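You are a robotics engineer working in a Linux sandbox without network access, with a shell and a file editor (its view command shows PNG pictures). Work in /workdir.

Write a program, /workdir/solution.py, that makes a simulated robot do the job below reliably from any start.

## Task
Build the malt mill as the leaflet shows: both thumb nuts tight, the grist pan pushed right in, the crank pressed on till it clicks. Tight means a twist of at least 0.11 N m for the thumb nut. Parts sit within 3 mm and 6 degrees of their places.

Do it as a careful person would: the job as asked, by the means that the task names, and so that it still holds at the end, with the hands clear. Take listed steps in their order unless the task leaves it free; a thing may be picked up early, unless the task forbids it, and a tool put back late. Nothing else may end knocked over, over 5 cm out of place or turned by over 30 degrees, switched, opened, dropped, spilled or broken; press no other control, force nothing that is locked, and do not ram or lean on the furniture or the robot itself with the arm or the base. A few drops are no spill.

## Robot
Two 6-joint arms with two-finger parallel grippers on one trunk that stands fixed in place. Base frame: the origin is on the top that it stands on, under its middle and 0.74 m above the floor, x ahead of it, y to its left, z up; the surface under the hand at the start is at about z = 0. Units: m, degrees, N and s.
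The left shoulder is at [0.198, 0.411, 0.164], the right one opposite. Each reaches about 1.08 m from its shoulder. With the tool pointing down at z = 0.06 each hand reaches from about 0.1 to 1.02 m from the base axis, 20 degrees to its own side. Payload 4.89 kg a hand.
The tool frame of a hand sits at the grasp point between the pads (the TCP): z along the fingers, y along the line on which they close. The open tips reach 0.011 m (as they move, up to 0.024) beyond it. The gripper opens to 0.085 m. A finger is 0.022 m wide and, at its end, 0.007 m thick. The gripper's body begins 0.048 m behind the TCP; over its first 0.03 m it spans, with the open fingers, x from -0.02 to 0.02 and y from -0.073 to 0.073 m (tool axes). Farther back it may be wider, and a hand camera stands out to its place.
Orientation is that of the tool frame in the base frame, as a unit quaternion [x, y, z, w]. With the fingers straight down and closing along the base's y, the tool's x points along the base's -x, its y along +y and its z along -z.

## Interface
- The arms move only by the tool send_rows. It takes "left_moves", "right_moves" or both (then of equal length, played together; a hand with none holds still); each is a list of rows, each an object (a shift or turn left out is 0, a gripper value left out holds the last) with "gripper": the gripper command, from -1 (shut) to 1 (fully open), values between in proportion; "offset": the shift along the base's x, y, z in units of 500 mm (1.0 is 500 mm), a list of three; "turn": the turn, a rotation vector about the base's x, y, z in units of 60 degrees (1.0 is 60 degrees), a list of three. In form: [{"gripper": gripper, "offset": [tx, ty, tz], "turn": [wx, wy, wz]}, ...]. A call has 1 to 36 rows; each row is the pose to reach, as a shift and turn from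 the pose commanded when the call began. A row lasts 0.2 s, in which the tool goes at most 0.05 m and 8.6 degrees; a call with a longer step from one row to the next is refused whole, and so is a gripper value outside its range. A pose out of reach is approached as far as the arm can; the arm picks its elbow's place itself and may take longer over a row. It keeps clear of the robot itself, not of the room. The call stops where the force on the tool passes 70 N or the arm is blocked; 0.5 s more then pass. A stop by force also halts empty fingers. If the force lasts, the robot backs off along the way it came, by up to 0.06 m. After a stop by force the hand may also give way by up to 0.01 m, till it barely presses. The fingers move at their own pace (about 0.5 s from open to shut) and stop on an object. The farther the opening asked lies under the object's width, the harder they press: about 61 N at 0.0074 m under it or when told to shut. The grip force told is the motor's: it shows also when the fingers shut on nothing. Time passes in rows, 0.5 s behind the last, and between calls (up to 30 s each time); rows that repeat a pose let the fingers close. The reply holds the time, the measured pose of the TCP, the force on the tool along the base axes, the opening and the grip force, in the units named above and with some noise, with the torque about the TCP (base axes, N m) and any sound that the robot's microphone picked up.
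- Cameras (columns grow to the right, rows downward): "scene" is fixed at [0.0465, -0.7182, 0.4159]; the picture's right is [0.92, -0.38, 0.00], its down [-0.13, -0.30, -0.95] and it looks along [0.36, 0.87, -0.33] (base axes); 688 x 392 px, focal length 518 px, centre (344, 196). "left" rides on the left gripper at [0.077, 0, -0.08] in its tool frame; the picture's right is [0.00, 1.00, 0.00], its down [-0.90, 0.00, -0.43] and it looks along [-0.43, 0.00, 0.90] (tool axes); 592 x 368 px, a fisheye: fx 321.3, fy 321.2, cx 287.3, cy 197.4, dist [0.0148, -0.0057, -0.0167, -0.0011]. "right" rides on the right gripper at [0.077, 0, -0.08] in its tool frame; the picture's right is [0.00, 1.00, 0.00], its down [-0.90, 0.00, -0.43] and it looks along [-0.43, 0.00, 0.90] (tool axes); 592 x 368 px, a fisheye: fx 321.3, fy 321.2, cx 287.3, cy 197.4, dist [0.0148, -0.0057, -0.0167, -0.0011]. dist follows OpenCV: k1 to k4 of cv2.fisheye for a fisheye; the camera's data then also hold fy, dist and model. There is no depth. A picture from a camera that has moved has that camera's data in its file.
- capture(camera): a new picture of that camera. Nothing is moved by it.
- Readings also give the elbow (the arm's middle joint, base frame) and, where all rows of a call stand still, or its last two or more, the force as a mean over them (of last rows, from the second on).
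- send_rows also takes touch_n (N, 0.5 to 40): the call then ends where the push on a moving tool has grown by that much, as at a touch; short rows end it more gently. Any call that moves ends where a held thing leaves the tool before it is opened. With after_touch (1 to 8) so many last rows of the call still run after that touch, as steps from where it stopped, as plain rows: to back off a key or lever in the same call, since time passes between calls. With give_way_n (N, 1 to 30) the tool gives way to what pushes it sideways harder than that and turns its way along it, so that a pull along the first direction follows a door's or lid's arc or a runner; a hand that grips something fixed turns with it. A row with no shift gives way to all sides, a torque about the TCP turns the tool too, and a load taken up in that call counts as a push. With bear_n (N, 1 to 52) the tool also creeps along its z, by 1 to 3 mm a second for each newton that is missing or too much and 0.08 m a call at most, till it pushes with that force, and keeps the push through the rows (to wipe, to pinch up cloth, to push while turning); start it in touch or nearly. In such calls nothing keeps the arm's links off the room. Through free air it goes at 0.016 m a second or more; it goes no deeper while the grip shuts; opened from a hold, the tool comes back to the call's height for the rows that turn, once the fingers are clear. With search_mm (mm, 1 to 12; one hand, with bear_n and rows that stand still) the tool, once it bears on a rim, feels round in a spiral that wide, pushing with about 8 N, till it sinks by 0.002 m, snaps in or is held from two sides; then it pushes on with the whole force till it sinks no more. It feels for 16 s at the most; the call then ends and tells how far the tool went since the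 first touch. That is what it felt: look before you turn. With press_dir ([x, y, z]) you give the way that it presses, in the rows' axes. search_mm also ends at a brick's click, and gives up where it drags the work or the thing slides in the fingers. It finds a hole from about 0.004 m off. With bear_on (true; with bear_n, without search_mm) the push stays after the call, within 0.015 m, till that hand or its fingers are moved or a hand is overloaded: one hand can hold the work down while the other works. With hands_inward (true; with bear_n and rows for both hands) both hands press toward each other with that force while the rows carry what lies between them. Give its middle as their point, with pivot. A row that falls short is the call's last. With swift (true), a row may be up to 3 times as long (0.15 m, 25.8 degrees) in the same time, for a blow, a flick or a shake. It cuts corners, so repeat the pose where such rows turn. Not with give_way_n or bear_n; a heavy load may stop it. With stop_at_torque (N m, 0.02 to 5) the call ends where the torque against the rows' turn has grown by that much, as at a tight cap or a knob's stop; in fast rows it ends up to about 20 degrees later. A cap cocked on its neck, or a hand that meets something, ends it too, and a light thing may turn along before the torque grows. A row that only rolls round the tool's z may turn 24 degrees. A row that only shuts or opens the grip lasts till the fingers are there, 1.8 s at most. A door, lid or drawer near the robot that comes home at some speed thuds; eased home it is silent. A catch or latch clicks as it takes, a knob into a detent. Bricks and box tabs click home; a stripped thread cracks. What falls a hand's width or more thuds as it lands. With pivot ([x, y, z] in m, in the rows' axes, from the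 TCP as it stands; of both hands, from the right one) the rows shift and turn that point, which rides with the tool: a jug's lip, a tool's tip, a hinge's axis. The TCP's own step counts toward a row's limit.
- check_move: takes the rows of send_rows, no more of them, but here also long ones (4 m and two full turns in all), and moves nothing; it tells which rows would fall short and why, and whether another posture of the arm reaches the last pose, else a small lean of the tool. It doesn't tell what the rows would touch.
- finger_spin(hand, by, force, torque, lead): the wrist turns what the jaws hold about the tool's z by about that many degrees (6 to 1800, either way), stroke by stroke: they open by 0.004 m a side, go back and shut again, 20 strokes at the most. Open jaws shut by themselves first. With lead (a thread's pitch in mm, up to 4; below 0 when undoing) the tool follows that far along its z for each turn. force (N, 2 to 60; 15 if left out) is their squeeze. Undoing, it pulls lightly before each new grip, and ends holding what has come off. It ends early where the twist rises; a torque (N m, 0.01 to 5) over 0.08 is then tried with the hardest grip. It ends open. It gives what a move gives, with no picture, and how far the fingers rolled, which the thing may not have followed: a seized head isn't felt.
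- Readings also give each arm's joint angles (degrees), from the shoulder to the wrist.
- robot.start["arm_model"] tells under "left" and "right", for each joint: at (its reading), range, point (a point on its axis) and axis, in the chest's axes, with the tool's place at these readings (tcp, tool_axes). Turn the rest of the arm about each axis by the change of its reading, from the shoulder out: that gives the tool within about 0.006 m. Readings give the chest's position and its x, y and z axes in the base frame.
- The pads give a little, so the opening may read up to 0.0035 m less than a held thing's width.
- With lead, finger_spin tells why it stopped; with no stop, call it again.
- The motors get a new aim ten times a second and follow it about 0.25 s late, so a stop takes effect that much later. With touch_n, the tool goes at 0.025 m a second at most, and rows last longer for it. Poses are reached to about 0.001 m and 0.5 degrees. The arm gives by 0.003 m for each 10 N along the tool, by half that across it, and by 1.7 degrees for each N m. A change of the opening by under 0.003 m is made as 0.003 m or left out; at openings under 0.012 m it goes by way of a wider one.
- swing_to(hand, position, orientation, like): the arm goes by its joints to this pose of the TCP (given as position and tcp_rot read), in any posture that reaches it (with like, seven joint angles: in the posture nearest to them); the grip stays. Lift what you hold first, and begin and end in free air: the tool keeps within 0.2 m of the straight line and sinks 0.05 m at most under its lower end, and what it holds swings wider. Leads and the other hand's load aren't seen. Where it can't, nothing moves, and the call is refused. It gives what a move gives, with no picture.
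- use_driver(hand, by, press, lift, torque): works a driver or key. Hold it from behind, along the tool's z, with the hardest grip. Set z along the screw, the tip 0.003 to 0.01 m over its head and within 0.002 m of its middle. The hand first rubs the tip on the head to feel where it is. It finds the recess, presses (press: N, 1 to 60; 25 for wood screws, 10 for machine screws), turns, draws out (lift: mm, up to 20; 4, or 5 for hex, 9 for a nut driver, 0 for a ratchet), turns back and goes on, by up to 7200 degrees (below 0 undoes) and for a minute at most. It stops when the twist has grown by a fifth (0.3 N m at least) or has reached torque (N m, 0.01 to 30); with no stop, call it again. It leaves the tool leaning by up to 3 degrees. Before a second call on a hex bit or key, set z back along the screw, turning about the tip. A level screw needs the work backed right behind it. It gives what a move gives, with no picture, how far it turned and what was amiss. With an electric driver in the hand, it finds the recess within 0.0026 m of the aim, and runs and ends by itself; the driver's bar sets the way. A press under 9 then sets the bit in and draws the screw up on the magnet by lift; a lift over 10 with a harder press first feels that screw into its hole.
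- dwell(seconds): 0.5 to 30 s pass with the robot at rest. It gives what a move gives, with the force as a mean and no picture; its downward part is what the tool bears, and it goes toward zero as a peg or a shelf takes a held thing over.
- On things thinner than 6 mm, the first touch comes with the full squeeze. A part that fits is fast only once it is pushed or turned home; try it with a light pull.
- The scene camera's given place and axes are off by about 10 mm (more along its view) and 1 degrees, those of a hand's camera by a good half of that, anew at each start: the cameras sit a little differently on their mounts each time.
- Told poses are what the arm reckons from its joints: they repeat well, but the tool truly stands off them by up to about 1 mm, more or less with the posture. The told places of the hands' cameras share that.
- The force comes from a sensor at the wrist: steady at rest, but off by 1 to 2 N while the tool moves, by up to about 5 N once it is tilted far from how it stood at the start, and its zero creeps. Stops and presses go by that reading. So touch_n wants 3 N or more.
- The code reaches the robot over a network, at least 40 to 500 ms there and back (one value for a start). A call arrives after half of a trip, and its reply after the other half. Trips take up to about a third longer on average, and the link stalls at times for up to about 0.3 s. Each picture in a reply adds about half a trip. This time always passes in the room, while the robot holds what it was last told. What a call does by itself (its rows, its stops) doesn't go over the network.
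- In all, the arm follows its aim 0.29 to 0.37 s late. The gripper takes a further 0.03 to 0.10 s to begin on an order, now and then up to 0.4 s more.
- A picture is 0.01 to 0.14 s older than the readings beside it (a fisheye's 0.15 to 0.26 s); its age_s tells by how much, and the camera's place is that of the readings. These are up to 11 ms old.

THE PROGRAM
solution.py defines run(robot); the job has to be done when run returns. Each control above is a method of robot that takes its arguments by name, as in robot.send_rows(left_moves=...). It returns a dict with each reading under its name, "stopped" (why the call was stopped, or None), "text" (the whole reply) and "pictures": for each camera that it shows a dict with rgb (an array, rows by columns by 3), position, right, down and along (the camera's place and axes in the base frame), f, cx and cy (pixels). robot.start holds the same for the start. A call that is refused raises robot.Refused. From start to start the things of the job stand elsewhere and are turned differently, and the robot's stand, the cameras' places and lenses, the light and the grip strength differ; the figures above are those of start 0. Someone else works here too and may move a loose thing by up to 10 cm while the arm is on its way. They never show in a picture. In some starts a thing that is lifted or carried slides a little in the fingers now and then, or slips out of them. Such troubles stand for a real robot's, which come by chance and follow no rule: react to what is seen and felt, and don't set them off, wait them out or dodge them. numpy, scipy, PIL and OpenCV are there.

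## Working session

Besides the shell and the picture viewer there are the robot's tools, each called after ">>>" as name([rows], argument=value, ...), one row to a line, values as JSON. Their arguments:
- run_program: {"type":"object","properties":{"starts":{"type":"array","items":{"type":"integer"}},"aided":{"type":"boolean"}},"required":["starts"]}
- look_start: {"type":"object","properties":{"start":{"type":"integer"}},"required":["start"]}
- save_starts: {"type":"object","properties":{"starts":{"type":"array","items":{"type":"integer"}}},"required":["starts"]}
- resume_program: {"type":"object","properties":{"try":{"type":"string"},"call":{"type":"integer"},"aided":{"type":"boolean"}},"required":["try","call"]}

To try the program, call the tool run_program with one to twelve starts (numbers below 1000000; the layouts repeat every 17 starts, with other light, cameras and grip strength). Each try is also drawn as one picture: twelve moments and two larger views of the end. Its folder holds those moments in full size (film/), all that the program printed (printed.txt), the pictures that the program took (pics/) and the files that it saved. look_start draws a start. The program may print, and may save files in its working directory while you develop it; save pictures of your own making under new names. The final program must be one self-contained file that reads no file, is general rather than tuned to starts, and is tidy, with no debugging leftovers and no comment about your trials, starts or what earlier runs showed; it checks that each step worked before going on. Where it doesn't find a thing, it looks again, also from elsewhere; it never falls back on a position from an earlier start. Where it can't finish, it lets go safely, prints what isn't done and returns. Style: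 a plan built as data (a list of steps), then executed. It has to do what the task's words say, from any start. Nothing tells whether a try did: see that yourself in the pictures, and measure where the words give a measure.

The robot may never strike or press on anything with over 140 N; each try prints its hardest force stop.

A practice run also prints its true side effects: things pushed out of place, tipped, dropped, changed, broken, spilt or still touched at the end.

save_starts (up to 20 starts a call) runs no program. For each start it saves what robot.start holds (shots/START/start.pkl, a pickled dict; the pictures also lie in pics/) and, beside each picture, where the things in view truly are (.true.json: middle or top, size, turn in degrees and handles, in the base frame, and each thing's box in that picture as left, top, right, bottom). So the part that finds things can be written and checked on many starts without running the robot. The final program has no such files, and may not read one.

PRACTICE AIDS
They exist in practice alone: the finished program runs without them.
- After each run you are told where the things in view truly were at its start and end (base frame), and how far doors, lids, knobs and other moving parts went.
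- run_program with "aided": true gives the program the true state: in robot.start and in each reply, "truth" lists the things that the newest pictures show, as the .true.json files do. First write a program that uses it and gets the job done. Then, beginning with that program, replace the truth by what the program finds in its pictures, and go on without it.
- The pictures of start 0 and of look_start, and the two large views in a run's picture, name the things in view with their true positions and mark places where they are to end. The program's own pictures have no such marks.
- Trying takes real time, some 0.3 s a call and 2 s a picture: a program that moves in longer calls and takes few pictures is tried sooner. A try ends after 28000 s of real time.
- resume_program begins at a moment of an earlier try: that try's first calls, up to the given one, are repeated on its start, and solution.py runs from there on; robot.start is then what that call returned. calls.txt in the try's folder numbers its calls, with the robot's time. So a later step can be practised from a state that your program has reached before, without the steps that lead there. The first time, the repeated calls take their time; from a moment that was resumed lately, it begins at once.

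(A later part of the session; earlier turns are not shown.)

```bash
cd /workdir && cat src/k_job.py
```

```text
# ---------------------------------------------------------------- the job

TRIES = 24
SEATED = 2.5 * MM
NUT_SNUG, NUT_TIGHT, NUT_PITCH = 0.06, 0.16, 1.0


class Job:
    def __init__(self, robot):
        self.bench = Bench()
        self.rig = Rig(robot, self.bench)
        self.lookout, self.planner = Lookout(self.rig), Planner(self.rig, self.bench)
        self.likeness = None  # the held part in the tool frame, as it best fitted the first view of it there
        self.slack = None  # of a nut that isn't tight yet: the hand, its pose there in the mill's frame, and the most turns to go

    def persist(self, name, attempt):
        """Repeats an attempt till it says that it is done; tells whether it came to that."""
        self.planner.failed, self.lookout.doubted, setback, tries = [], set(), None, 0
        while (tries := tries + 1) <= TRIES:
            try:
                note("==", name, checkpoint(self, name, setback))
                if setback:
                    self.recover(setback)
                    setback = None
                if attempt():
                    return True
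            except Setback as trouble:
                print(f"{name}: {trouble}")
                note("SETBACK", trouble)
                setback, tries = trouble, tries + trouble.gravity
        return False

    def recover(self, setback):
        """Gets the hands clear and empty, and finds again what was lost."""
        for hand in HANDS:
            if self.rig.held[hand]:
                self.put_down_anywhere(hand)
            self.get_clear(hand)
        if isinstance(setback, Doubt) and setback.part is self.bench.frame:
            self.lookout.find_frame()
        elif isinstance(setback, Doubt):
            self.lookout.inspect(setback.part)
        elif isinstance(setback, Lost):
            self.lookout.look_for(setback.kind, setback.place)

    def get_clear(self, hand):
        """Draws a hand that stands close to something straight back or up, whichever leaves more room."""
        rig, here = self.rig, self.rig.tool(hand)
        if rig.clearance(hand, rig.joints(hand))[0] < 0.01:
            ways = [straight(here, pose) for pose in (here @ RETREAT, shift(0, 0, LIFT) @ here)]
            rig.line(hand, max(ways, key=lambda way: rig.clearance(hand, rig.arms[hand].solve(way)).sum())[-1], touch_n=10)

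    def stand_clear(self):
        self.recover(None)
        for hand in HANDS:
            self.rig.park(hand)
        return all(map(self.rig.parked, HANDS))

    def let_all_go(self):
        """Lowers what the hands still hold till it rests on something, and leaves it there."""
        for hand in filter(self.rig.held.get, HANDS):
            self.rig.feel(hand, self.lookout.on_table(self.rig.tool(hand)), 3)
            self.leave(hand)
        return True

    # -------- what an attempt does

    def survey(self):
        self.lookout.survey()
        return True

    def place_frame(self):
        frame, transfer = self.bench.frame, self.planner.frame_move()
        if transfer and transfer.part is not frame:
            self.lookout.inspect(transfer.part)
            transfer = self.planner.frame_move()
        if transfer:
            self.move(transfer)
        return transfer is None

    def advance(self, step):
        """Makes the next transfer that a step needs; tells whether the step is done."""
        if not step.lift and not any(map(self.bench.on_frame, self.bench.loose)) and step.name not in self.bench.mounted:
            self.advance(PLAN[PLAN.index(step) - 1])
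        elif step.name not in self.bench.mounted:
            self.move(self.next_transfer(step))
        if step.name not in self.bench.mounted:
            return False
        if self.slack:
            self.tighten(step)
        self.check(step)
        return True

    def next_transfer(self, step):
        bench, planner = self.bench, self.planner
        parts = [part for part in bench.loose if part.kind == step.kind]
        if not parts:
            raise Missing(f"no {step.kind} is in sight", step.kind, bench.frame.middle)
        if len(parts) > 1:
            parts.sort(key=lambda part: -1 if bench.on_frame(part) else getattr(planner.direct(step, part), "cost", np.inf))
        self.lookout.inspect(parts[0])
        transfer = planner.choose(step, parts[0])
        if transfer.part is not parts[0]:
            self.lookout.inspect(transfer.part)
            transfer = planner.choose(step, parts[0])
        return transfer

    def move(self, transfer):
        step, hand = transfer.step, transfer.hand
        note("transfer", transfer.part.kind, hand, step and step.name, transfer.cost, "tilt", tilt(transfer.source @ transfer.grasp.tool), tilt(transfer.target @ transfer.grasp.tool), "DRAG" * transfer.dragged)
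        try:
            if transfer.part is self.bench.frame:
                self.slide_frame(transfer)
            elif transfer.dragged:
                (self.push_home if step else self.drag_out)(transfer)
            elif step:
                self.take(transfer, step.lift * MM)
                self.mount(transfer)
            else:
                self.take(transfer, LIFT)
                self.put_down(hand, transfer.target)
        except Slip as slip:
            self.rig.held[hand] = None
            raise Lost(str(slip), transfer.part.kind, self.rig.tool(hand)[:3, 3])
        except Setback:
            self.planner.failed.append((hand, (transfer.target if self.rig.held[hand] else transfer.source) @ transfer.grasp.tool))
            if self.rig.held[hand] and step and not step.lift:
                self.leave(hand)
            raise

    # -------- taking and putting down

    def come_down(self, hand, pose, gap=None):
        """Brings the hand to a low pose, after a look from above whether all around is as it was."""
        rig = self.rig
        rig.make_way(hand, [pose])
        rise = rig.rise(pose, load=rig.held[hand])
        if rise < 0.01:
            return rig.reach(hand, pose, gap)
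        above = [shift(aside + rise * Z) @ pose for aside in (0 * X, *0.03 * COMPASS)]
        room = np.minimum(0.015, rig.clearance(hand, rig.arms[hand].solve(above), gap, rig.held[hand]))
        with suppress(NoWay):
            rig.reach(hand, above[room.argmax()], gap)
            self.lookout.review([rig.capture(hand)])
        return rig.reach(hand, pose, gap, touch_n=9)

    def grasp(self, transfer):
        """Closes the hand on a part after a last look at it, and gives the part as it sits in the tool's frame."""
        rig, hand, part, grasp = self.rig, transfer.hand, transfer.part, transfer.grasp
        others, seen = self.bench.things(part), part.at(transfer.source)
        goal = seen.pose @ grasp.tool
        rig.make_way(hand, [goal, goal @ BACK_OFF, transfer.target @ grasp.tool])
        self.come_down(hand, goal @ BACK_OFF, opening(grasp.width))
        view = rig.capture(hand)
        self.lookout.review([view])
        seen = fit(seen, [view], flat_play(seen, 3, 0 if part.kind == "thumb nut" and seen.pose[2, 2] > 0.9 else 3), others)
        note("seen", show(inv(transfer.source) @ seen.pose), support(seen, [view], others), fill(seen, [view]))
        if support(seen, [view], others) < 0.7 * least_support(part.kind):
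            raise Setback(f"the {part.kind} doesn't lie as it did")
        goal = seen.pose @ grasp.tool
        rig.follow(hand, [*straight(rig.tool(hand), goal @ RETREAT), *straight(goal @ RETREAT, goal, 0.005)], touch_n=7)
        rig.grip(hand, 0)
        if abs(rig.gap(hand) - grasp.width) > min(3.5 * MM, 0.7 * grasp.width):
            rig.grip(hand, opening(grasp.width))
            rig.line(hand, rig.tool(hand) @ BACK_OFF)
            raise Setback(f"the fingers didn't close on the {part.kind} as they should")
        view = rig.capture(hand)
        seen = refine(seen, [view], flat_play(seen, 1, 2), others)
        note("held", show(grasp.tool @ inv(view.tool) @ seen.pose), support(seen, [view], others), "gap", rig.gap(hand) * 1e3, grasp.width * 1e3)
        likeness = fit_in_fingers(seen, view) if support(seen, [view], others) > 0.5 * least_support(part.kind) else seen
        self.likeness = seen.at(inv(view.tool) @ likeness.pose)
        return seen.at(inv(view.tool) @ seen.pose)

    def take(self, transfer, lift):
        rig, hand = self.rig, transfer.hand
        rig.held[hand] = self.grasp(transfer)
        self.bench.loose.remove(transfer.part)
        try:
            if lift:
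                rig.follow(hand, self.planner.way_up(hand, lift), touch_n=13)
        except Stuck:
            self.leave(hand, opening(transfer.grasp.width))
            raise

    def let_go(self, hand, gap=None):
        rig = self.rig
        rig.held[hand] = None
        rig.grip(hand, gap or letting_go(rig.gap(hand)))
        rig.line(hand, rig.tool(hand) @ RETREAT, step=0.008)

    def leave(self, hand, gap=None):
        """Lets a part go where it is, to be taken again later."""
        held = self.rig.held[hand]
        self.bench.loose.append(held.at(self.rig.tool(hand) @ held.pose))
        self.let_go(hand, gap)

    def release(self, step, hand):
        """Enters the part in the hand as mounted."""
        self.bench.mounted[step.name], self.rig.held[hand] = at_seat(step, self.bench.frame.scale), None

    def put_down(self, hand, target):
        rig, held = self.rig, self.rig.held[hand]
        self.come_down(hand, shift(0, 0, LIFT) @ target @ inv(held.pose))
        self.watch_load(hand, rig.capture(hand))
        goal, idle = target @ inv(held.pose), rig.force(hand)
        rig.line(hand, shift(0, 0, 0.012) @ goal, touch_n=9)
        rig.feel(hand, shift(0, 0, -0.003) @ goal, 3)
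        rig.ease(hand, idle)
        held.pose = inv(rig.tool(hand)) @ target
        self.leave(hand, opening(rig.gap(hand)))

    def put_down_anywhere(self, hand):
        rig, held = self.rig, self.rig.held[hand]
        target = self.planner.resting_place(hand, held)
        try:
            self.put_down(hand, target)
        except Slip:
            rig.held[hand] = None
        except Setback:
            self.planner.failed.append((hand, target @ inv(held.pose)))
            raise

    def drag_out(self, transfer):
        """Pinches a part and draws it out of a tight spot; how it lies after that has to be seen."""
        rig, hand, part, grasp = self.rig, transfer.hand, transfer.part, transfer.grasp
        rig.make_way(hand, [transfer.source @ grasp.tool, transfer.target @ grasp.tool])
        self.come_down(hand, transfer.source @ grasp.tool @ BACK_OFF, grasp.width)
        rig.line(hand, transfer.source @ grasp.tool, step=0.005, touch_n=7)
        try:
            rig.grip(hand, 0)
            rig.line(hand, transfer.target @ grasp.tool, step=0.005, touch_n=13)
        finally:
            self.let_go(hand, opening(grasp.width))
        self.bench.loose.remove(part)
        self.lookout.look_for(part.kind, part.at(transfer.target).middle)

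    def slide_frame(self, transfer):
        """Drags the frame over the table; the hand bears only a part of its weight."""
        rig, hand, frame = self.rig, transfer.hand, self.bench.frame
        held = self.grasp(transfer)
        try:
            rig.send(hand, [shift(0, 0, SKIM) @ rig.tool(hand)])
            goal = transfer.target @ inv(held.pose)
            goal[2, 3] = rig.tool(hand)[2, 3]
            rig.line(hand, goal, step=0.005, touch_n=40)
        finally:
            frame.pose = self.lookout.on_table(rig.tool(hand) @ held.pose @ inv(transfer.source) @ frame.pose)
            rig.grip(hand, opening(transfer.grasp.width))
            rig.line(hand, rig.tool(hand) @ BACK_OFF)
            self.lookout.find_frame()

    def watch_load(self, hand, view):
        """Follows a part that has slid in the fingers."""
        held, before = self.rig.held[hand], self.likeness.at(view.tool @ self.likeness.pose)
        still, slid = refine(before, [view], play(view.tool, (0.2, 0.2, 0.2), (0.3, 0.3, 0.3))), fit_in_fingers(before, view)
        change = inv(view.tool) @ slid.pose @ inv(self.likeness.pose)
        note("load", show(change), support(still, [view]), support(slid, [view]), "SLID" * int(support(slid, [view]) > 1.55 * support(still, [view])))
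        if support(slid, [view]) > 1.55 * support(still, [view]):
            held.pose, self.likeness.pose = change @ held.pose, change @ self.likeness.pose

    # -------- mounting

    def mount(self, transfer):
        """Brings the held part to its entry, and lets the step's action put it home."""
        rig, bench, step, hand = self.rig, self.bench, transfer.step, transfer.hand
        turned = at_seat(step, bench.frame.scale).pose
        turned[:3, :3] = bench.frame.pose[:3, :3].T @ transfer.target[:3, :3]

        def home():
            """The tool's pose with the part in its seat, after a new look at the part and the frame."""
            view = rig.capture(hand)
            self.watch_load(hand, view)
            self.lookout.track_frame([view], rig.loads())
            return bench.frame.pose @ turned @ inv(rig.held[hand].pose)

        entry = shift(self.planner.entry(step))
        if step.lift:
            self.come_down(hand, shift(0, 0, step.lift * MM) @ entry @ bench.frame.pose @ turned @ inv(rig.held[hand].pose))
            rig.line(hand, shift(0, 0, 0.006) @ entry @ home(), step=0.008, touch_n=9)
        getattr(self, step.action)(step, hand, home)

    def short_of(self, hand, goal, direction):
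        note("off", (self.bench.frame.pose[:3, :3].T @ (self.rig.tool(hand) - goal)[:3, 3] * 1e3).round(2))
        return (goal - self.rig.tool(hand))[:3, 3] @ direction

    def lead_in(self, step, hand, home, enough, push=10):
        """Feels the part in from its entry till it is short of its seat by no more than enough; gives the goal
        and the idle force. Where it stands on a rim, the hand searches for the hole, or backs off and looks again."""
        rig = self.rig
        for _ in range(3):
            goal, entry = home(), self.planner.entry(step)
            rig.line(hand, shift(entry) @ goal, touch_n=9)
            idle, inward = rig.force(hand), -unit(entry)
            rig.feel(hand, shift(0.004 * inward) @ goal, 5)
            if self.short_of(hand, goal, inward) > enough:
                rig.press(hand, inward, push, search_mm=3)
            if self.short_of(hand, goal, inward) <= enough:
                return goal, idle
            rig.ease(hand, idle)
            rig.line(hand, shift(entry - 0.006 * inward) @ goal, step=0.005)
        raise Setback("it doesn't go in")

    def insert(self, step, hand, home):
        _, idle = self.lead_in(step, hand, home, SEATED + step.drop * MM)
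        self.rig.ease(hand, idle)
        self.release(step, hand)
        self.let_go(hand)

    def screw(self, step, hand, home):
        """Gives the nut a quarter turn under a light push, till it withstands a light pull; then lets it go."""
        rig = self.rig
        for attempt in range(4):
            goal, idle = self.lead_in(step, hand, home, 9 * MM, 6)
            if attempt:
                rig.press(hand, -Z, 6, search_mm=2)
                rig.ease(hand, idle)
            quarter = [rig.tool(hand) @ turn(Z, angle) for angle in (0, 0, *range(0, 91, 15))]
            rig.send(hand, quarter, bear_n=5, press_dir=list(-Z))
            started = rig.tool(hand)
            rig.send(hand, [shift(0, 0, 0.004) @ started])
            if rig.tool(hand)[2, 3] < started[2, 3] + 0.8 * MM:
                turns = int(self.short_of(hand, goal, -Z) / MM / NUT_PITCH) + 4
                self.slack = hand, inv(self.bench.frame.pose) @ started @ turn(Z, -90), turns
                self.release(step, hand)
                rig.grip(hand, rig.gap(hand) + 0.009)
                return
            rig.line(hand, shift(0, 0, 0.01) @ started)
            rig.line(hand, shift(0, 0, 0.01) @ started @ turn(Z, -90))
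        raise Setback("the nut doesn't take the thread")

    def tighten(self, step):
        """Spins the slack nut down till it is snug, and twists it tight."""
        rig, bench, (hand, around, turns) = self.rig, self.bench, self.slack
        if apart(rig.tool(hand), bench.frame.pose @ around)[0] > 0.01:
            self.come_down(hand, bench.frame.pose @ around @ BACK_OFF, 0.036)
            self.lookout.track_frame([rig.capture(hand)])
            around = around @ shift(0, 0, 0.002)
        rig.line(hand, bench.frame.pose @ around, step=0.005)
        rig.line(hand, bench.frame.pose @ around)
        spin = partial(rig.call, "finger_spin", hand=hand, by=360, force=15, torque=NUT_SNUG, lead=NUT_PITCH)
        tight = any(spin()["stopped"] and self.twist(hand) for _ in range(turns))
        self.slack = None
        if not tight:
            raise Lost("the nut doesn't come tight", step.kind, bench.placed(bench.mounted.pop(step.name)).middle)
        rig.line(hand, rig.tool(hand) @ RETREAT, step=0.008)

    def twist(self, hand):
        """Turns a nut on in small steps, by 45 degrees at the most; tells whether the twist has come to a tight one."""
        rig, twists = self.rig, [0.0, 0.0]
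        idle = np.mean([rig.call("dwell", seconds=0.5)[f"{hand}_ft_torque"][2] for _ in range(4)])
        rig.grip(hand, 0)
        while len(twists) < 17 and np.mean(twists[-3:]) < NUT_TIGHT:
            twists.append(rig.send(hand, [rig.tool(hand) @ turn(Z, 3)] * 2)[f"{hand}_ft_torque"][2] - idle)
        note("twists", idle, twists[2:], rig.heard)
        rig.grip(hand, rig.gap(hand) + 0.009)
        return np.mean(twists[-3:]) >= NUT_TIGHT

    def press(self, step, hand, home):
        """Presses the crank on till it clicks, while the other hand backs the frame."""
        rig, helper = self.rig, other(hand)
        inward, goal = -unit(self.planner.entry(step)), home()
        cost, backstop = self.planner.backstop(hand, goal)
        if not np.isfinite(cost):
            raise Setback("the other hand can't back the frame")
        rig.reach(helper, backstop, 0.0)
        try:
            rig.feel(helper, shift(-0.026 * inward) @ backstop, 4)
            rig.heard = ""
            goal, idle = self.lead_in(step, hand, home, 8 * MM, 8)
            for force in (8, 14, 20, 27, 35, 43, 52):
                if "snap" not in rig.heard and "click" not in rig.heard:
                    rig.press(hand, inward, force)
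            note("pressed", force, self.short_of(hand, goal, inward) * 1e3, rig.heard)
            rig.ease(hand, idle)
            if "snap" not in rig.heard and "click" not in rig.heard:
                rig.line(hand, shift(self.planner.entry(step) - 0.006 * inward) @ goal, step=0.005)
                raise Setback("the crank didn't click")
        finally:
            rig.line(helper, backstop)
        self.release(step, hand)
        self.let_go(hand, 0.02)
        rig.call("dwell", seconds=4)

    def slide(self, step, hand, home):
        """Slides the pan in just above the frame's base, as far as it goes, and sets it down."""
        rig, goal, entry = self.rig, home(), self.planner.entry(step)
        inward, raised = self.bench.frame.pose[:3, 1], shift(0, 0, entry[2])
        rig.line(hand, shift(entry) @ goal)
        idle = rig.force(hand)
        for force in (4, 8):
            rig.feel(hand, shift(0.007 * step.final * inward) @ raised @ goal, force)
            short = self.short_of(hand, goal, inward)
            if short < SEATED:
                break
        if short > 2 * SEATED and step.lift:
            rig.line(hand, shift(entry) @ goal, step=0.008)
            raise Setback("the pan doesn't go in")
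        rig.ease(hand, idle)
        rig.feel(hand, shift(0, 0, -2 * entry[2]) @ rig.tool(hand), 3)
        rig.ease(hand, idle)
        if short > 2 * SEATED:
            raise Setback("the pan doesn't go right in")
        self.release(step, hand)
        self.let_go(hand)

    def push_home(self, transfer):
        """Pushes the pan on with the shut fingers, till it meets its stop."""
        rig, hand, tool = self.rig, transfer.hand, transfer.grasp.tool
        self.come_down(hand, transfer.source @ tool, 0.0)
        rig.feel(hand, transfer.target @ shift(0.02 * Y) @ tool, 6)
        self.bench.loose.remove(transfer.part)
        self.release(transfer.step, hand)
        rig.line(hand, transfer.source @ tool)

    def check(self, step):
        """Looks whether the part sits in its place, from more sides if that is in doubt. One that doesn't is left
        to be taken again, unless it was felt to come fast."""
        bench, lookout, seated = self.bench, self.lookout, self.bench.mounted[step.name]
        views = [self.rig.capture(min(HANDS, key=lambda hand: apart(self.rig.tool(hand), bench.placed(seated).pose)[0]))]
        for more in ((), (0.2, 0.2)):
            views += lookout.look_round(bench.placed(seated).middle, more, 35, subjects=[bench.frame])
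            lookout.track_frame(views)
            seen, share = lookout.seated(bench.placed(seated), views)
            astray = np.linalg.norm(seen.middle - bench.placed(seated).middle) > SEATED
            if share > least_support(step.kind) and not astray:
                break
        note("checked", "ASTRAY" * int(astray), "WEAK" * int(share < least_support(step.kind)))
        missing = share < 0.6 * least_support(step.kind)
        if step.fast or step.final and not (astray or missing):
            return
        del bench.mounted[step.name]
        if missing:
            raise Lost(f"the {step.kind} isn't in its place", step.kind, seen.middle)
        bench.loose.append(seen)
        if step.final:
            raise Setback(f"the {step.kind} sits off its place")


def run(robot):
    job = Job(robot)
    tasks = [("finding the parts", job.survey), ("making room round the frame", job.place_frame)]
    tasks += [(step.name, partial(job.advance, step)) for step in PLAN]
    undone = list(itertools.dropwhile(lambda task: job.persist(*task), tasks))
    if not job.persist("standing clear", job.stand_clear):
        job.persist("letting go", job.let_all_go)
        undone.append(("standing clear", None))
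    print("Not done: " + ", ".join(name for name, _ in undone) if undone else "The malt mill is built.")
```

```bash
cd /workdir && cat src/g_rig.py
```

```text
# ---------------------------------------------------------------- moving the robot

TRAVEL_CLEARANCE = 0.02
PARKINGS = np.array([*((bearing, -15, 100, 85, 90, 0) for bearing in (-55, -100, -150)),
                     *((bearing, -20, 62, 42, 90, 0) for bearing in (-15, 25))], float)
HEADROOM = 0.115  # over the tallest loose part, wherever that may have been moved
TRAVEL_HEIGHTS = (HEADROOM, 0.155, 0.2, 0.25, 0.32, 0.4)
MAST = Body(mast_shape(), np.eye(4), kind="mast")


@dataclass
class Bench:
    """What is known to stand around the robot. Things not yet found may reach up to the unseen height;
    mounted parts are posed in the mill's frame; the area holds the grid's cells that belong to the table;
    the wall behind the table is given by its normal and its distance."""
    table: float = -0.005
    unseen: float = 0.3
    wall: tuple = (X, 0.7)
    area: np.ndarray = None
    frame: Body = None
    mounted: dict = field(default_factory=dict)
    loose: list = field(default_factory=list)
    fixtures: list = field(default_factory=lambda: [MAST])

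    def off_wall(self, points):
        return self.wall[1] - points @ self.wall[0]

    def on_frame(self, part):
        return part.world(part.shape.corners)[:, 2].min() > self.table + 0.012

    def placed(self, part):
        return part.at(self.frame.pose @ part.pose)

    def assembly(self):
        return [self.frame, *map(self.placed, self.mounted.values())] if self.frame else []

    def things(self, *without):
        return [body for body in self.assembly() + self.loose + self.fixtures if body not in without]


def other(hand):
    return HANDS[1 - HANDS.index(hand)]


def edge_spheres(load):
    """Spheres of no size along the edges of a load, if there is one."""
    return np.insert(load.edge_points, 3, 0, 1) if load else np.zeros((0, 4))


def loaded_hand(gap, load):
    return np.r_[hand_spheres(gap), edge_spheres(load)]


def postures_along(stops, degrees):
    return np.vstack([np.linspace(a, b, int(abs(b - a).max() / degrees) + 2) for a, b in zip(stops, stops[1:])])


def detour(stops, through):
    """The shortest way from the first posture to the second by legs between the stops that are free; or None."""
    weighted = stops * [1, 1, 0.7, 0.3, 0.3, 0.15]
    lengths, free = cdist(weighted, weighted) ** 1.2, set()
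    lengths[lengths > np.sort(lengths)[:, :16].max(1, keepdims=True)] = 0
    for _ in range(500):
        before = dijkstra(lengths, directed=False, indices=1, return_predecessors=True)[1]
        path = [0]
        while before[path[-1]] >= 0:
            path.append(before[path[-1]])
        if len(path) == 1:
            break
        for a, b in zip(path, path[1:]):
            if (a, b) not in free and through(stops[[a, b]]) is None:
                lengths[a, b] = lengths[b, a] = 0
                break
            free.add((a, b))
        else:
            return through(stops[path])
    return None


def gripper_row(gap):
    return {} if gap is None else {"gripper": float(np.clip(2 * gap / OPEN - 1, -1, 1))}


class Rig:
    """The robot, and ways between its postures that touch nothing on the bench."""

    def __init__(self, robot, bench):
        self.robot, self.bench, self.state = robot, bench, dict(robot.start)
        self.arms = {hand: Arm(hand, robot.start) for hand in HANDS}
        self.mounts = {hand: Mount(CAMERA.copy()) for hand in HANDS}
        self.camera_offsets = {hand: [] for hand in HANDS}
        self.held = {hand: None for hand in HANDS}
        self.heard = ""
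        plate = Shape([box((-101, 101), (-96, 96), (-20, 0))], step=50)
        self.plates = [Body(plate, shift(arm.base * [1, 1, 0])) for arm in self.arms.values()]
        foot = Shape([lathe(2, [(-15, 76), (230, 76)], sides=12)], step=50)
        self.feet = [Body(foot, plate.pose) for plate in self.plates]
        self.scene_camera = np.r_[robot.start["pictures"]["scene"]["position"], 0.05]
        self.random = np.random.default_rng(0)

    # -------- readings

    def tool(self, hand):
        pose = shift(self.state[f"{hand}_position"])
        pose[:3, :3] = Rotation.from_quat(self.state[f"{hand}_tcp_rot"]).as_matrix()
        return pose

    def joints(self, hand):
        return np.delete(self.state[f"{hand}_joint angles"], 2)

    def gap(self, hand):
        return float(np.clip(self.state[f"{hand}_finger_gap"], 0, OPEN))

    def force(self, hand):
        return np.array(self.state[f"{hand}_contact_force"])

    # -------- room

    def robot_spheres(self, hand, joints=None):
        centres, radii, tool = self.arms[hand].spheres(self.joints(hand) if joints is None else joints)
        gripper = hand_spheres(self.gap(hand))
        spheres = np.r_[np.c_[centres[0], radii], np.c_[apply(tool[0], gripper[:, :3]), gripper[:, 3]]]
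        load = self.held[hand] if joints is None else None
        return spheres if load is None else np.r_[spheres, [[*apply(tool[0], load.middle), load.radius]]]

    def rise(self, poses, gap=0.0, load=None, height=HEADROOM):
        """How far tool poses have to go up for the gripper and a load to be that high over the table."""
        spheres = loaded_hand(gap, load)
        lowest = (poses[..., 2, :3] @ spheres[:, :3].T - spheres[:, 3]).min(-1) + poses[..., 2, 3]
        return np.maximum(0, self.bench.table + height - lowest)

    def arm_spheres(self, hand, joints, carried):
        """Centres (postures x spheres x 3) and radii of the links' spheres and of those carried in the tool frame."""
        links, radii, tools = self.arms[hand].spheres(joints)
        centres = np.einsum("nij,kj->nki", tools[:, :3, :3], carried[:, :3]) + tools[:, None, :3, 3]
        return np.concatenate([links, centres], 1), np.r_[radii, carried[:, 3]]

    def off_itself(self, hand, joints, load=None, beside=(None,)):
        """About how much farther from itself the robot is than it has to keep.
        The other arm may stand in the best of the postures beside."""
        carried = np.r_[BULK, edge_spheres(load)[::3]]
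        centres, radii = self.arm_spheres(hand, joints, carried)
        gaps = [np.full(len(centres), -1.0)]
        for posture in beside:
            tight = gaps[0] < 0.07
            far = self.robot_spheres(other(hand), posture)
            far = np.r_[far[(far[:, 3] > 0.015) | (np.arange(len(far)) % 4 == 0)], [self.scene_camera]]
            nearest = (cdist(centres[tight].reshape(-1, 3), far[:, :3]) - far[:, 3]).min(1, initial=1)
            gaps[0][tight] = np.maximum(gaps[0][tight], (nearest.reshape(-1, len(radii)) - radii).min(1, initial=1))
        for own, limb in ((slice(UPPER), slice(WRIST, None)), (slice(UPPER, WRIST - 2), slice(-len(carried), None))):
            distances = np.linalg.norm(centres[:, limb, None] - centres[:, None, own], axis=3)
            gaps.append((distances - radii[own] - radii[limb, None]).min((1, 2)))
        return np.min(gaps, 0) - 0.009

    def clearance(self, hand, joints, gap=None, load=None, things=None, beside=(None,), fine=1, least=-1.0):
        """The distance (0.05 at most) of the arm, and of a load given in the tool frame, from all else.

        The fingers' and the load's distance counts fine times over. Postures of NaN, and those that come to
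        the least or less, are given as -1."""
        joints = np.atleast_2d(joints)
        result = np.full(len(joints), -1.0)
        rows = np.flatnonzero(~np.isnan(joints).any(1))
        if not len(rows):
            return result
        centres, radii = self.arm_spheres(hand, joints[rows], loaded_hand(self.gap(hand) if gap is None else gap, load))
        index = np.arange(len(radii))
        times = np.where(radii < 0.009, fine, 1)
        bonus = np.select([index < FOOT, index < SHOULDER, radii > 0.045], [1, 0.012, -0.003])  # the first only turn on the spot

        def from_room():
            floor = self.bench.table + self.bench.unseen * (index >= ELBOW)
            return ((np.minimum(centres[..., 2] - floor, self.bench.off_wall(centres)) - radii + bonus) * times).min(1)

        def from_body(body):
            return ((body.clearance(centres, np.broadcast_to(radii, centres.shape[:2])) + bonus) * times).min(1)

        def from_itself():
            return self.off_itself(hand, joints[rows], load, beside)

        bodies = self.bench.things() if things is None else things
        free = np.full(len(rows), 0.05)
        for test in [from_room, *(partial(from_body, body) for body in bodies), from_itself]:
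            free = np.minimum(free, test())
            keep = free > least
            rows, centres, free = rows[keep], centres[keep], free[keep]
            if not len(rows):
                break
        result[rows] = free
        return result

    def route(self, hand, start, goal, gap, load):
        """Postures that lead from start to goal clear of everything, no higher than need be; or None."""
        arm = self.arms[hand]
        ends = arm.tool([start, goal])
        slack = self.clearance(hand, [start, goal], gap, load) - 0.002
        if slack[1] < -0.005:
            return None

        def through(stops, room=TRAVEL_CLEARANCE):
            way = postures_along(stops, 1.5)
            tools = arm.tool(way)
            need = np.minimum(room, np.min(
                [slack[k] + 0.15 * np.linalg.norm(tools[:, :3, 3] - ends[k, :3, 3], axis=1) for k in (0, 1)], 0))
            return way if all((self.clearance(hand, way[part], gap, load, least=need.min()) >= need[part]).all()
                              for part in (slice(0, None, 8), slice(None))) else None

        def raised(joints, pose, height):
            rise = self.rise(pose, gap, load, height)
            return arm.solve(shift(0, 0, rise) @ pose)[0] if rise > 5 * MM else joints

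        def over_the_top():
            for height in TRAVEL_HEIGHTS:
                up, down = raised(start, ends[0], height), raised(goal, ends[1], height)
                yield [start, up, down, goal]
                if load and height <= 0.2 and not np.isnan([up, down]).any():
                    vias = [shift(aside) @ pose for pose in arm.tool(np.linspace(up, down, 4)[1:3])
                            for aside in np.r_[0.08 * COMPASS[::2], 0.16 * COMPASS]]
                    yield from ([start, up, via, down, goal] for via in arm.solve(vias))

        def ways():
            if np.linalg.norm(ends[0, :2, 3] - ends[1, :2, 3]) < 0.035 and apart(*ends)[1] < 15:
                yield through([start, goal], 0.004)
            options = [stops for stops in over_the_top() if not np.isnan(stops).any()]
            if load:
                options = [options[k] for k in np.argsort(self.hazards(hand, options, load))]
            yield from map(through, options)
            for room in (TRAVEL_CLEARANCE, 0.01):
                stops = self.random_postures(hand, start, goal, gap, load)
                stops = np.vstack([start, goal, stops[self.clearance(hand, stops, gap, load, least=room / 2) > 0]])
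                yield detour(stops, partial(through, room=room))

        return next((way for way in ways() if way is not None), None)

    def hazards(self, hand, options, load):
        """How ill a fall of the load would end, summed along each way: worse from high up and near larger things."""
        outlines = [footprint(body) for body in self.bench.things() + self.feet if body.radius > 0.06]
        spots = GRID[::2, ::2] / MM
        inside = np.zeros(spots.shape[:2], np.uint8)
        for outline in outlines:
            cv2.fillConvexPoly(inside, np.int32((outline - spots[0, 0]) * MM / (2 * CELL) + 0.5)[..., ::-1], 1)
        harm = 1 + 6 * np.exp(-cv2.distanceTransform(1 - inside, cv2.DIST_L2, 3) * 2 * CELL / 0.03)
        sums = []
        for stops in options:
            places = self.arms[hand].tool(postures_along(stops, 2)) @ np.r_[load.middle, 1]
            cells = np.clip(np.int32((places[:, :2] - GRID[0, 0]) / (2 * CELL) + 0.5), 0, np.array(harm.shape) - 1)
            sums.append((harm[tuple(cells.T)] * places[:, 2] ** 2)[1:] @ np.linalg.norm(np.diff(places, axis=0), axis=1))
        return sums

    def random_postures(self, hand, start, goal, gap, load):
        """Postures with the tool somewhere over either end of a way, and others high up between them."""
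        arm, uniform = self.arms[hand], self.random.uniform
        over = np.repeat(arm.tool([start, goal]), 30, 0)
        over[:, :3, 3] += uniform((-0.07, -0.07, 0.02), (0.07, 0.07, 0.25), (len(over), 3))
        least, most = np.minimum(start, goal) - 25, np.maximum(start, goal) + 25
        high = uniform((least[0], -35, 25, -30, 90, least[5]), (most[0], 55, 140, 30, 90, most[5]), (400, 6))
        high[:, 3] += high[:, 1] + high[:, 2]
        *_, centre, tools = arm.chain(high)
        sound = (abs(arm.solve(tools) - high).max(1) < 1) & (np.linalg.norm((centre - arm.base)[:, :2], axis=1) > 0.2)
        return np.vstack([arm.solve(over), high[sound & (self.rise(tools, gap, load) == 0)]])

    # -------- controls

    def call(self, control, **arguments):
        try:
            reply = getattr(self.robot, control)(**arguments)
        except self.robot.Refused as refusal:
            raise Setback(f"{control} was refused: {refusal}")
        self.state.update(reply)
        self.heard += str(reply.get("heard") or "")
        if "left the tool" in str(reply.get("stopped")):
            raise Slip("a part slipped out of the fingers")
        return reply

    def send(self, hand, poses, gap=None, **options):
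        twists = [between(self.tool(hand), pose) for pose in poses]
        rows = [{"offset": (twist[:3] / 0.5).tolist(), "turn": (np.degrees(twist[3:]) / 60).tolist(), **gripper_row(gap)}
                for twist in twists]
        return self.call("send_rows", **{f"{hand}_moves": rows}, **options)

    def grip(self, hand, gap):
        self.call("send_rows", **{f"{hand}_moves": [gripper_row(gap)]})

    def follow(self, hand, poses, gap=None, **options):
        """Moves through free air; where anything stops the hand, it goes a few steps back, and that is a setback.

        The arm ignores steps of under a millimetre and lags behind long ones, so the last row is made short."""
        poses = list(poses)
        before = poses[-2] if len(poses) > 1 else self.tool(hand)
        last = apart(before, poses[-1])[0]
        if last > 5 * MM:
            poses.insert(-1, nudge(poses[-1], between(poses[-1], before) * 2.8 * MM / last))
        while poses:
            here = self.tool(hand)
            count = 1
            while count < min(len(poses), 36) and apart(here, poses[count])[1] < 160:
                count += 1
            batch, poses = poses[:count], poses[count:]
            reply = self.send(hand, batch, gap, **options)
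            distance, angle = apart(self.tool(hand), batch[-1])
            lag = 1 if "out of reach" in reply["text"] else 5
            if reply["stopped"] or distance > 2.5 * MM * lag or angle > 1.2 * lag:
                passed = np.linalg.norm((np.array(batch) - self.tool(hand)) * [0.2, 0.2, 0.2, 1], axis=(1, 2)).argmin()
                back = [here, *batch][passed::-1]
                self.send(hand, [*straight(self.tool(hand), back[0], 0.02, 5), *back[1:5]])
                raise Stuck(f"the {hand} arm " + ("met something" if reply["stopped"] else "fell short"))

    def line(self, hand, pose, gap=None, step=0.012, **options):
        self.follow(hand, straight(self.tool(hand), pose, step, 5), gap, **options)

    def feel(self, hand, pose, force):
        """Goes slowly toward a pose, till the push has grown by the force; tells whether it met something."""
        distance = apart(self.tool(hand), pose)[0]
        return bool(self.send(hand, straight(self.tool(hand), pose, max(2.5 * MM, distance / 35)), touch_n=force)["stopped"])

    def press(self, hand, direction, force, **options):
        return self.send(hand, [self.tool(hand)] * 4, bear_n=force, press_dir=list(direction), **options)

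    def ease(self, hand, idle):
        """Gives way till the force on the tool is about the idle one again."""
        for _ in range(6):
            push = self.force(hand) - idle
            if np.linalg.norm(push) < 4:
                return
            self.send(hand, [shift(unit(push) * max(1.2 * MM, 0.17 * MM * np.linalg.norm(push))) @ self.tool(hand)])

    def travel(self, hand, goal, gap=None, **options):
        """Goes to a posture, round whatever stands in the way."""
        start, load = self.joints(hand), self.held[hand]
        way = self.route(hand, start, goal, self.gap(hand) if gap is None else gap, load)
        if way is None:
            raise NoWay(f"no free way for the {hand} arm")
        tools = self.arms[hand].tool(way)
        stride = 0.04 if load is None else 0.022
        pace = [max(distance / stride, angle / 7.5) for distance, angle in map(apart, tools, tools[1:])]
        pace = np.r_[0, np.cumsum(np.maximum(pace, abs(np.diff(way, axis=0)).max(1) / 12) + 1e-9)]
        marks = np.linspace(0, pace[-1], int(pace[-1]) + 2)
        marks = np.sort(np.r_[marks[1:], 0.35 * marks[1], pace[-1] - 0.35 * marks[1]])
        self.follow(hand, self.arms[hand].tool(np.array([np.interp(marks, pace, q) for q in way.T]).T), gap, **options)

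    def parked(self, hand):
        return abs(PARKINGS - self.joints(hand)).max(1).min() < 3

    def park(self, hand):
        for parking in PARKINGS:
            with suppress(NoWay):
                if not self.parked(hand):
                    self.travel(hand, parking)

    def make_way(self, hand, poses):
        """Parks the other arm where it leaves this hand room for all the tool poses."""
        joints = self.arms[hand].solve(poses)
        room = np.array([self.clearance(hand, joints, things=[], beside=[parking]).min() for parking in PARKINGS])
        there = abs(PARKINGS - self.joints(other(hand))).max(1) < 3
        best = np.argmax(room + 0.004 * there - 0.001 * np.arange(len(room)))
        if not there[best]:
            try:
                self.travel(other(hand), PARKINGS[best])
            except NoWay:
                self.park(hand)
                self.travel(other(hand), PARKINGS[best])

    def reach(self, hand, pose, gap=None, **options):
        goal = self.arms[hand].solve(pose)[0]
        if np.isnan(goal).any():
            raise NoWay(f"the {hand} arm doesn't reach there")
        self.travel(hand, goal, gap, **options)

    def capture(self, hand):
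        picture = self.call("capture", camera=hand)["pictures"][hand]
        mount = self.mounts[hand]
        view = View(picture, mount)
        tool = view.told @ inv(CAMERA)
        self.camera_offsets[hand].append((view.told[:3, 3] - self.tool(hand)[:3, 3]) @ tool[:3, :3])
        mount.told[:3, 3] = np.median(self.camera_offsets[hand], 0)
        own = self.robot_spheres(hand, self.joints(hand))
        view.cover(np.r_[own[own[:, 3] > 0.005], self.robot_spheres(other(hand))])
        view.blockers = [(Body(finger_pads(self.gap(hand)), view.tool), 0.3 * MM)]
        return view

    def loads(self):
        return [load.at(self.tool(hand) @ load.pose) for hand, load in self.held.items() if load]
```

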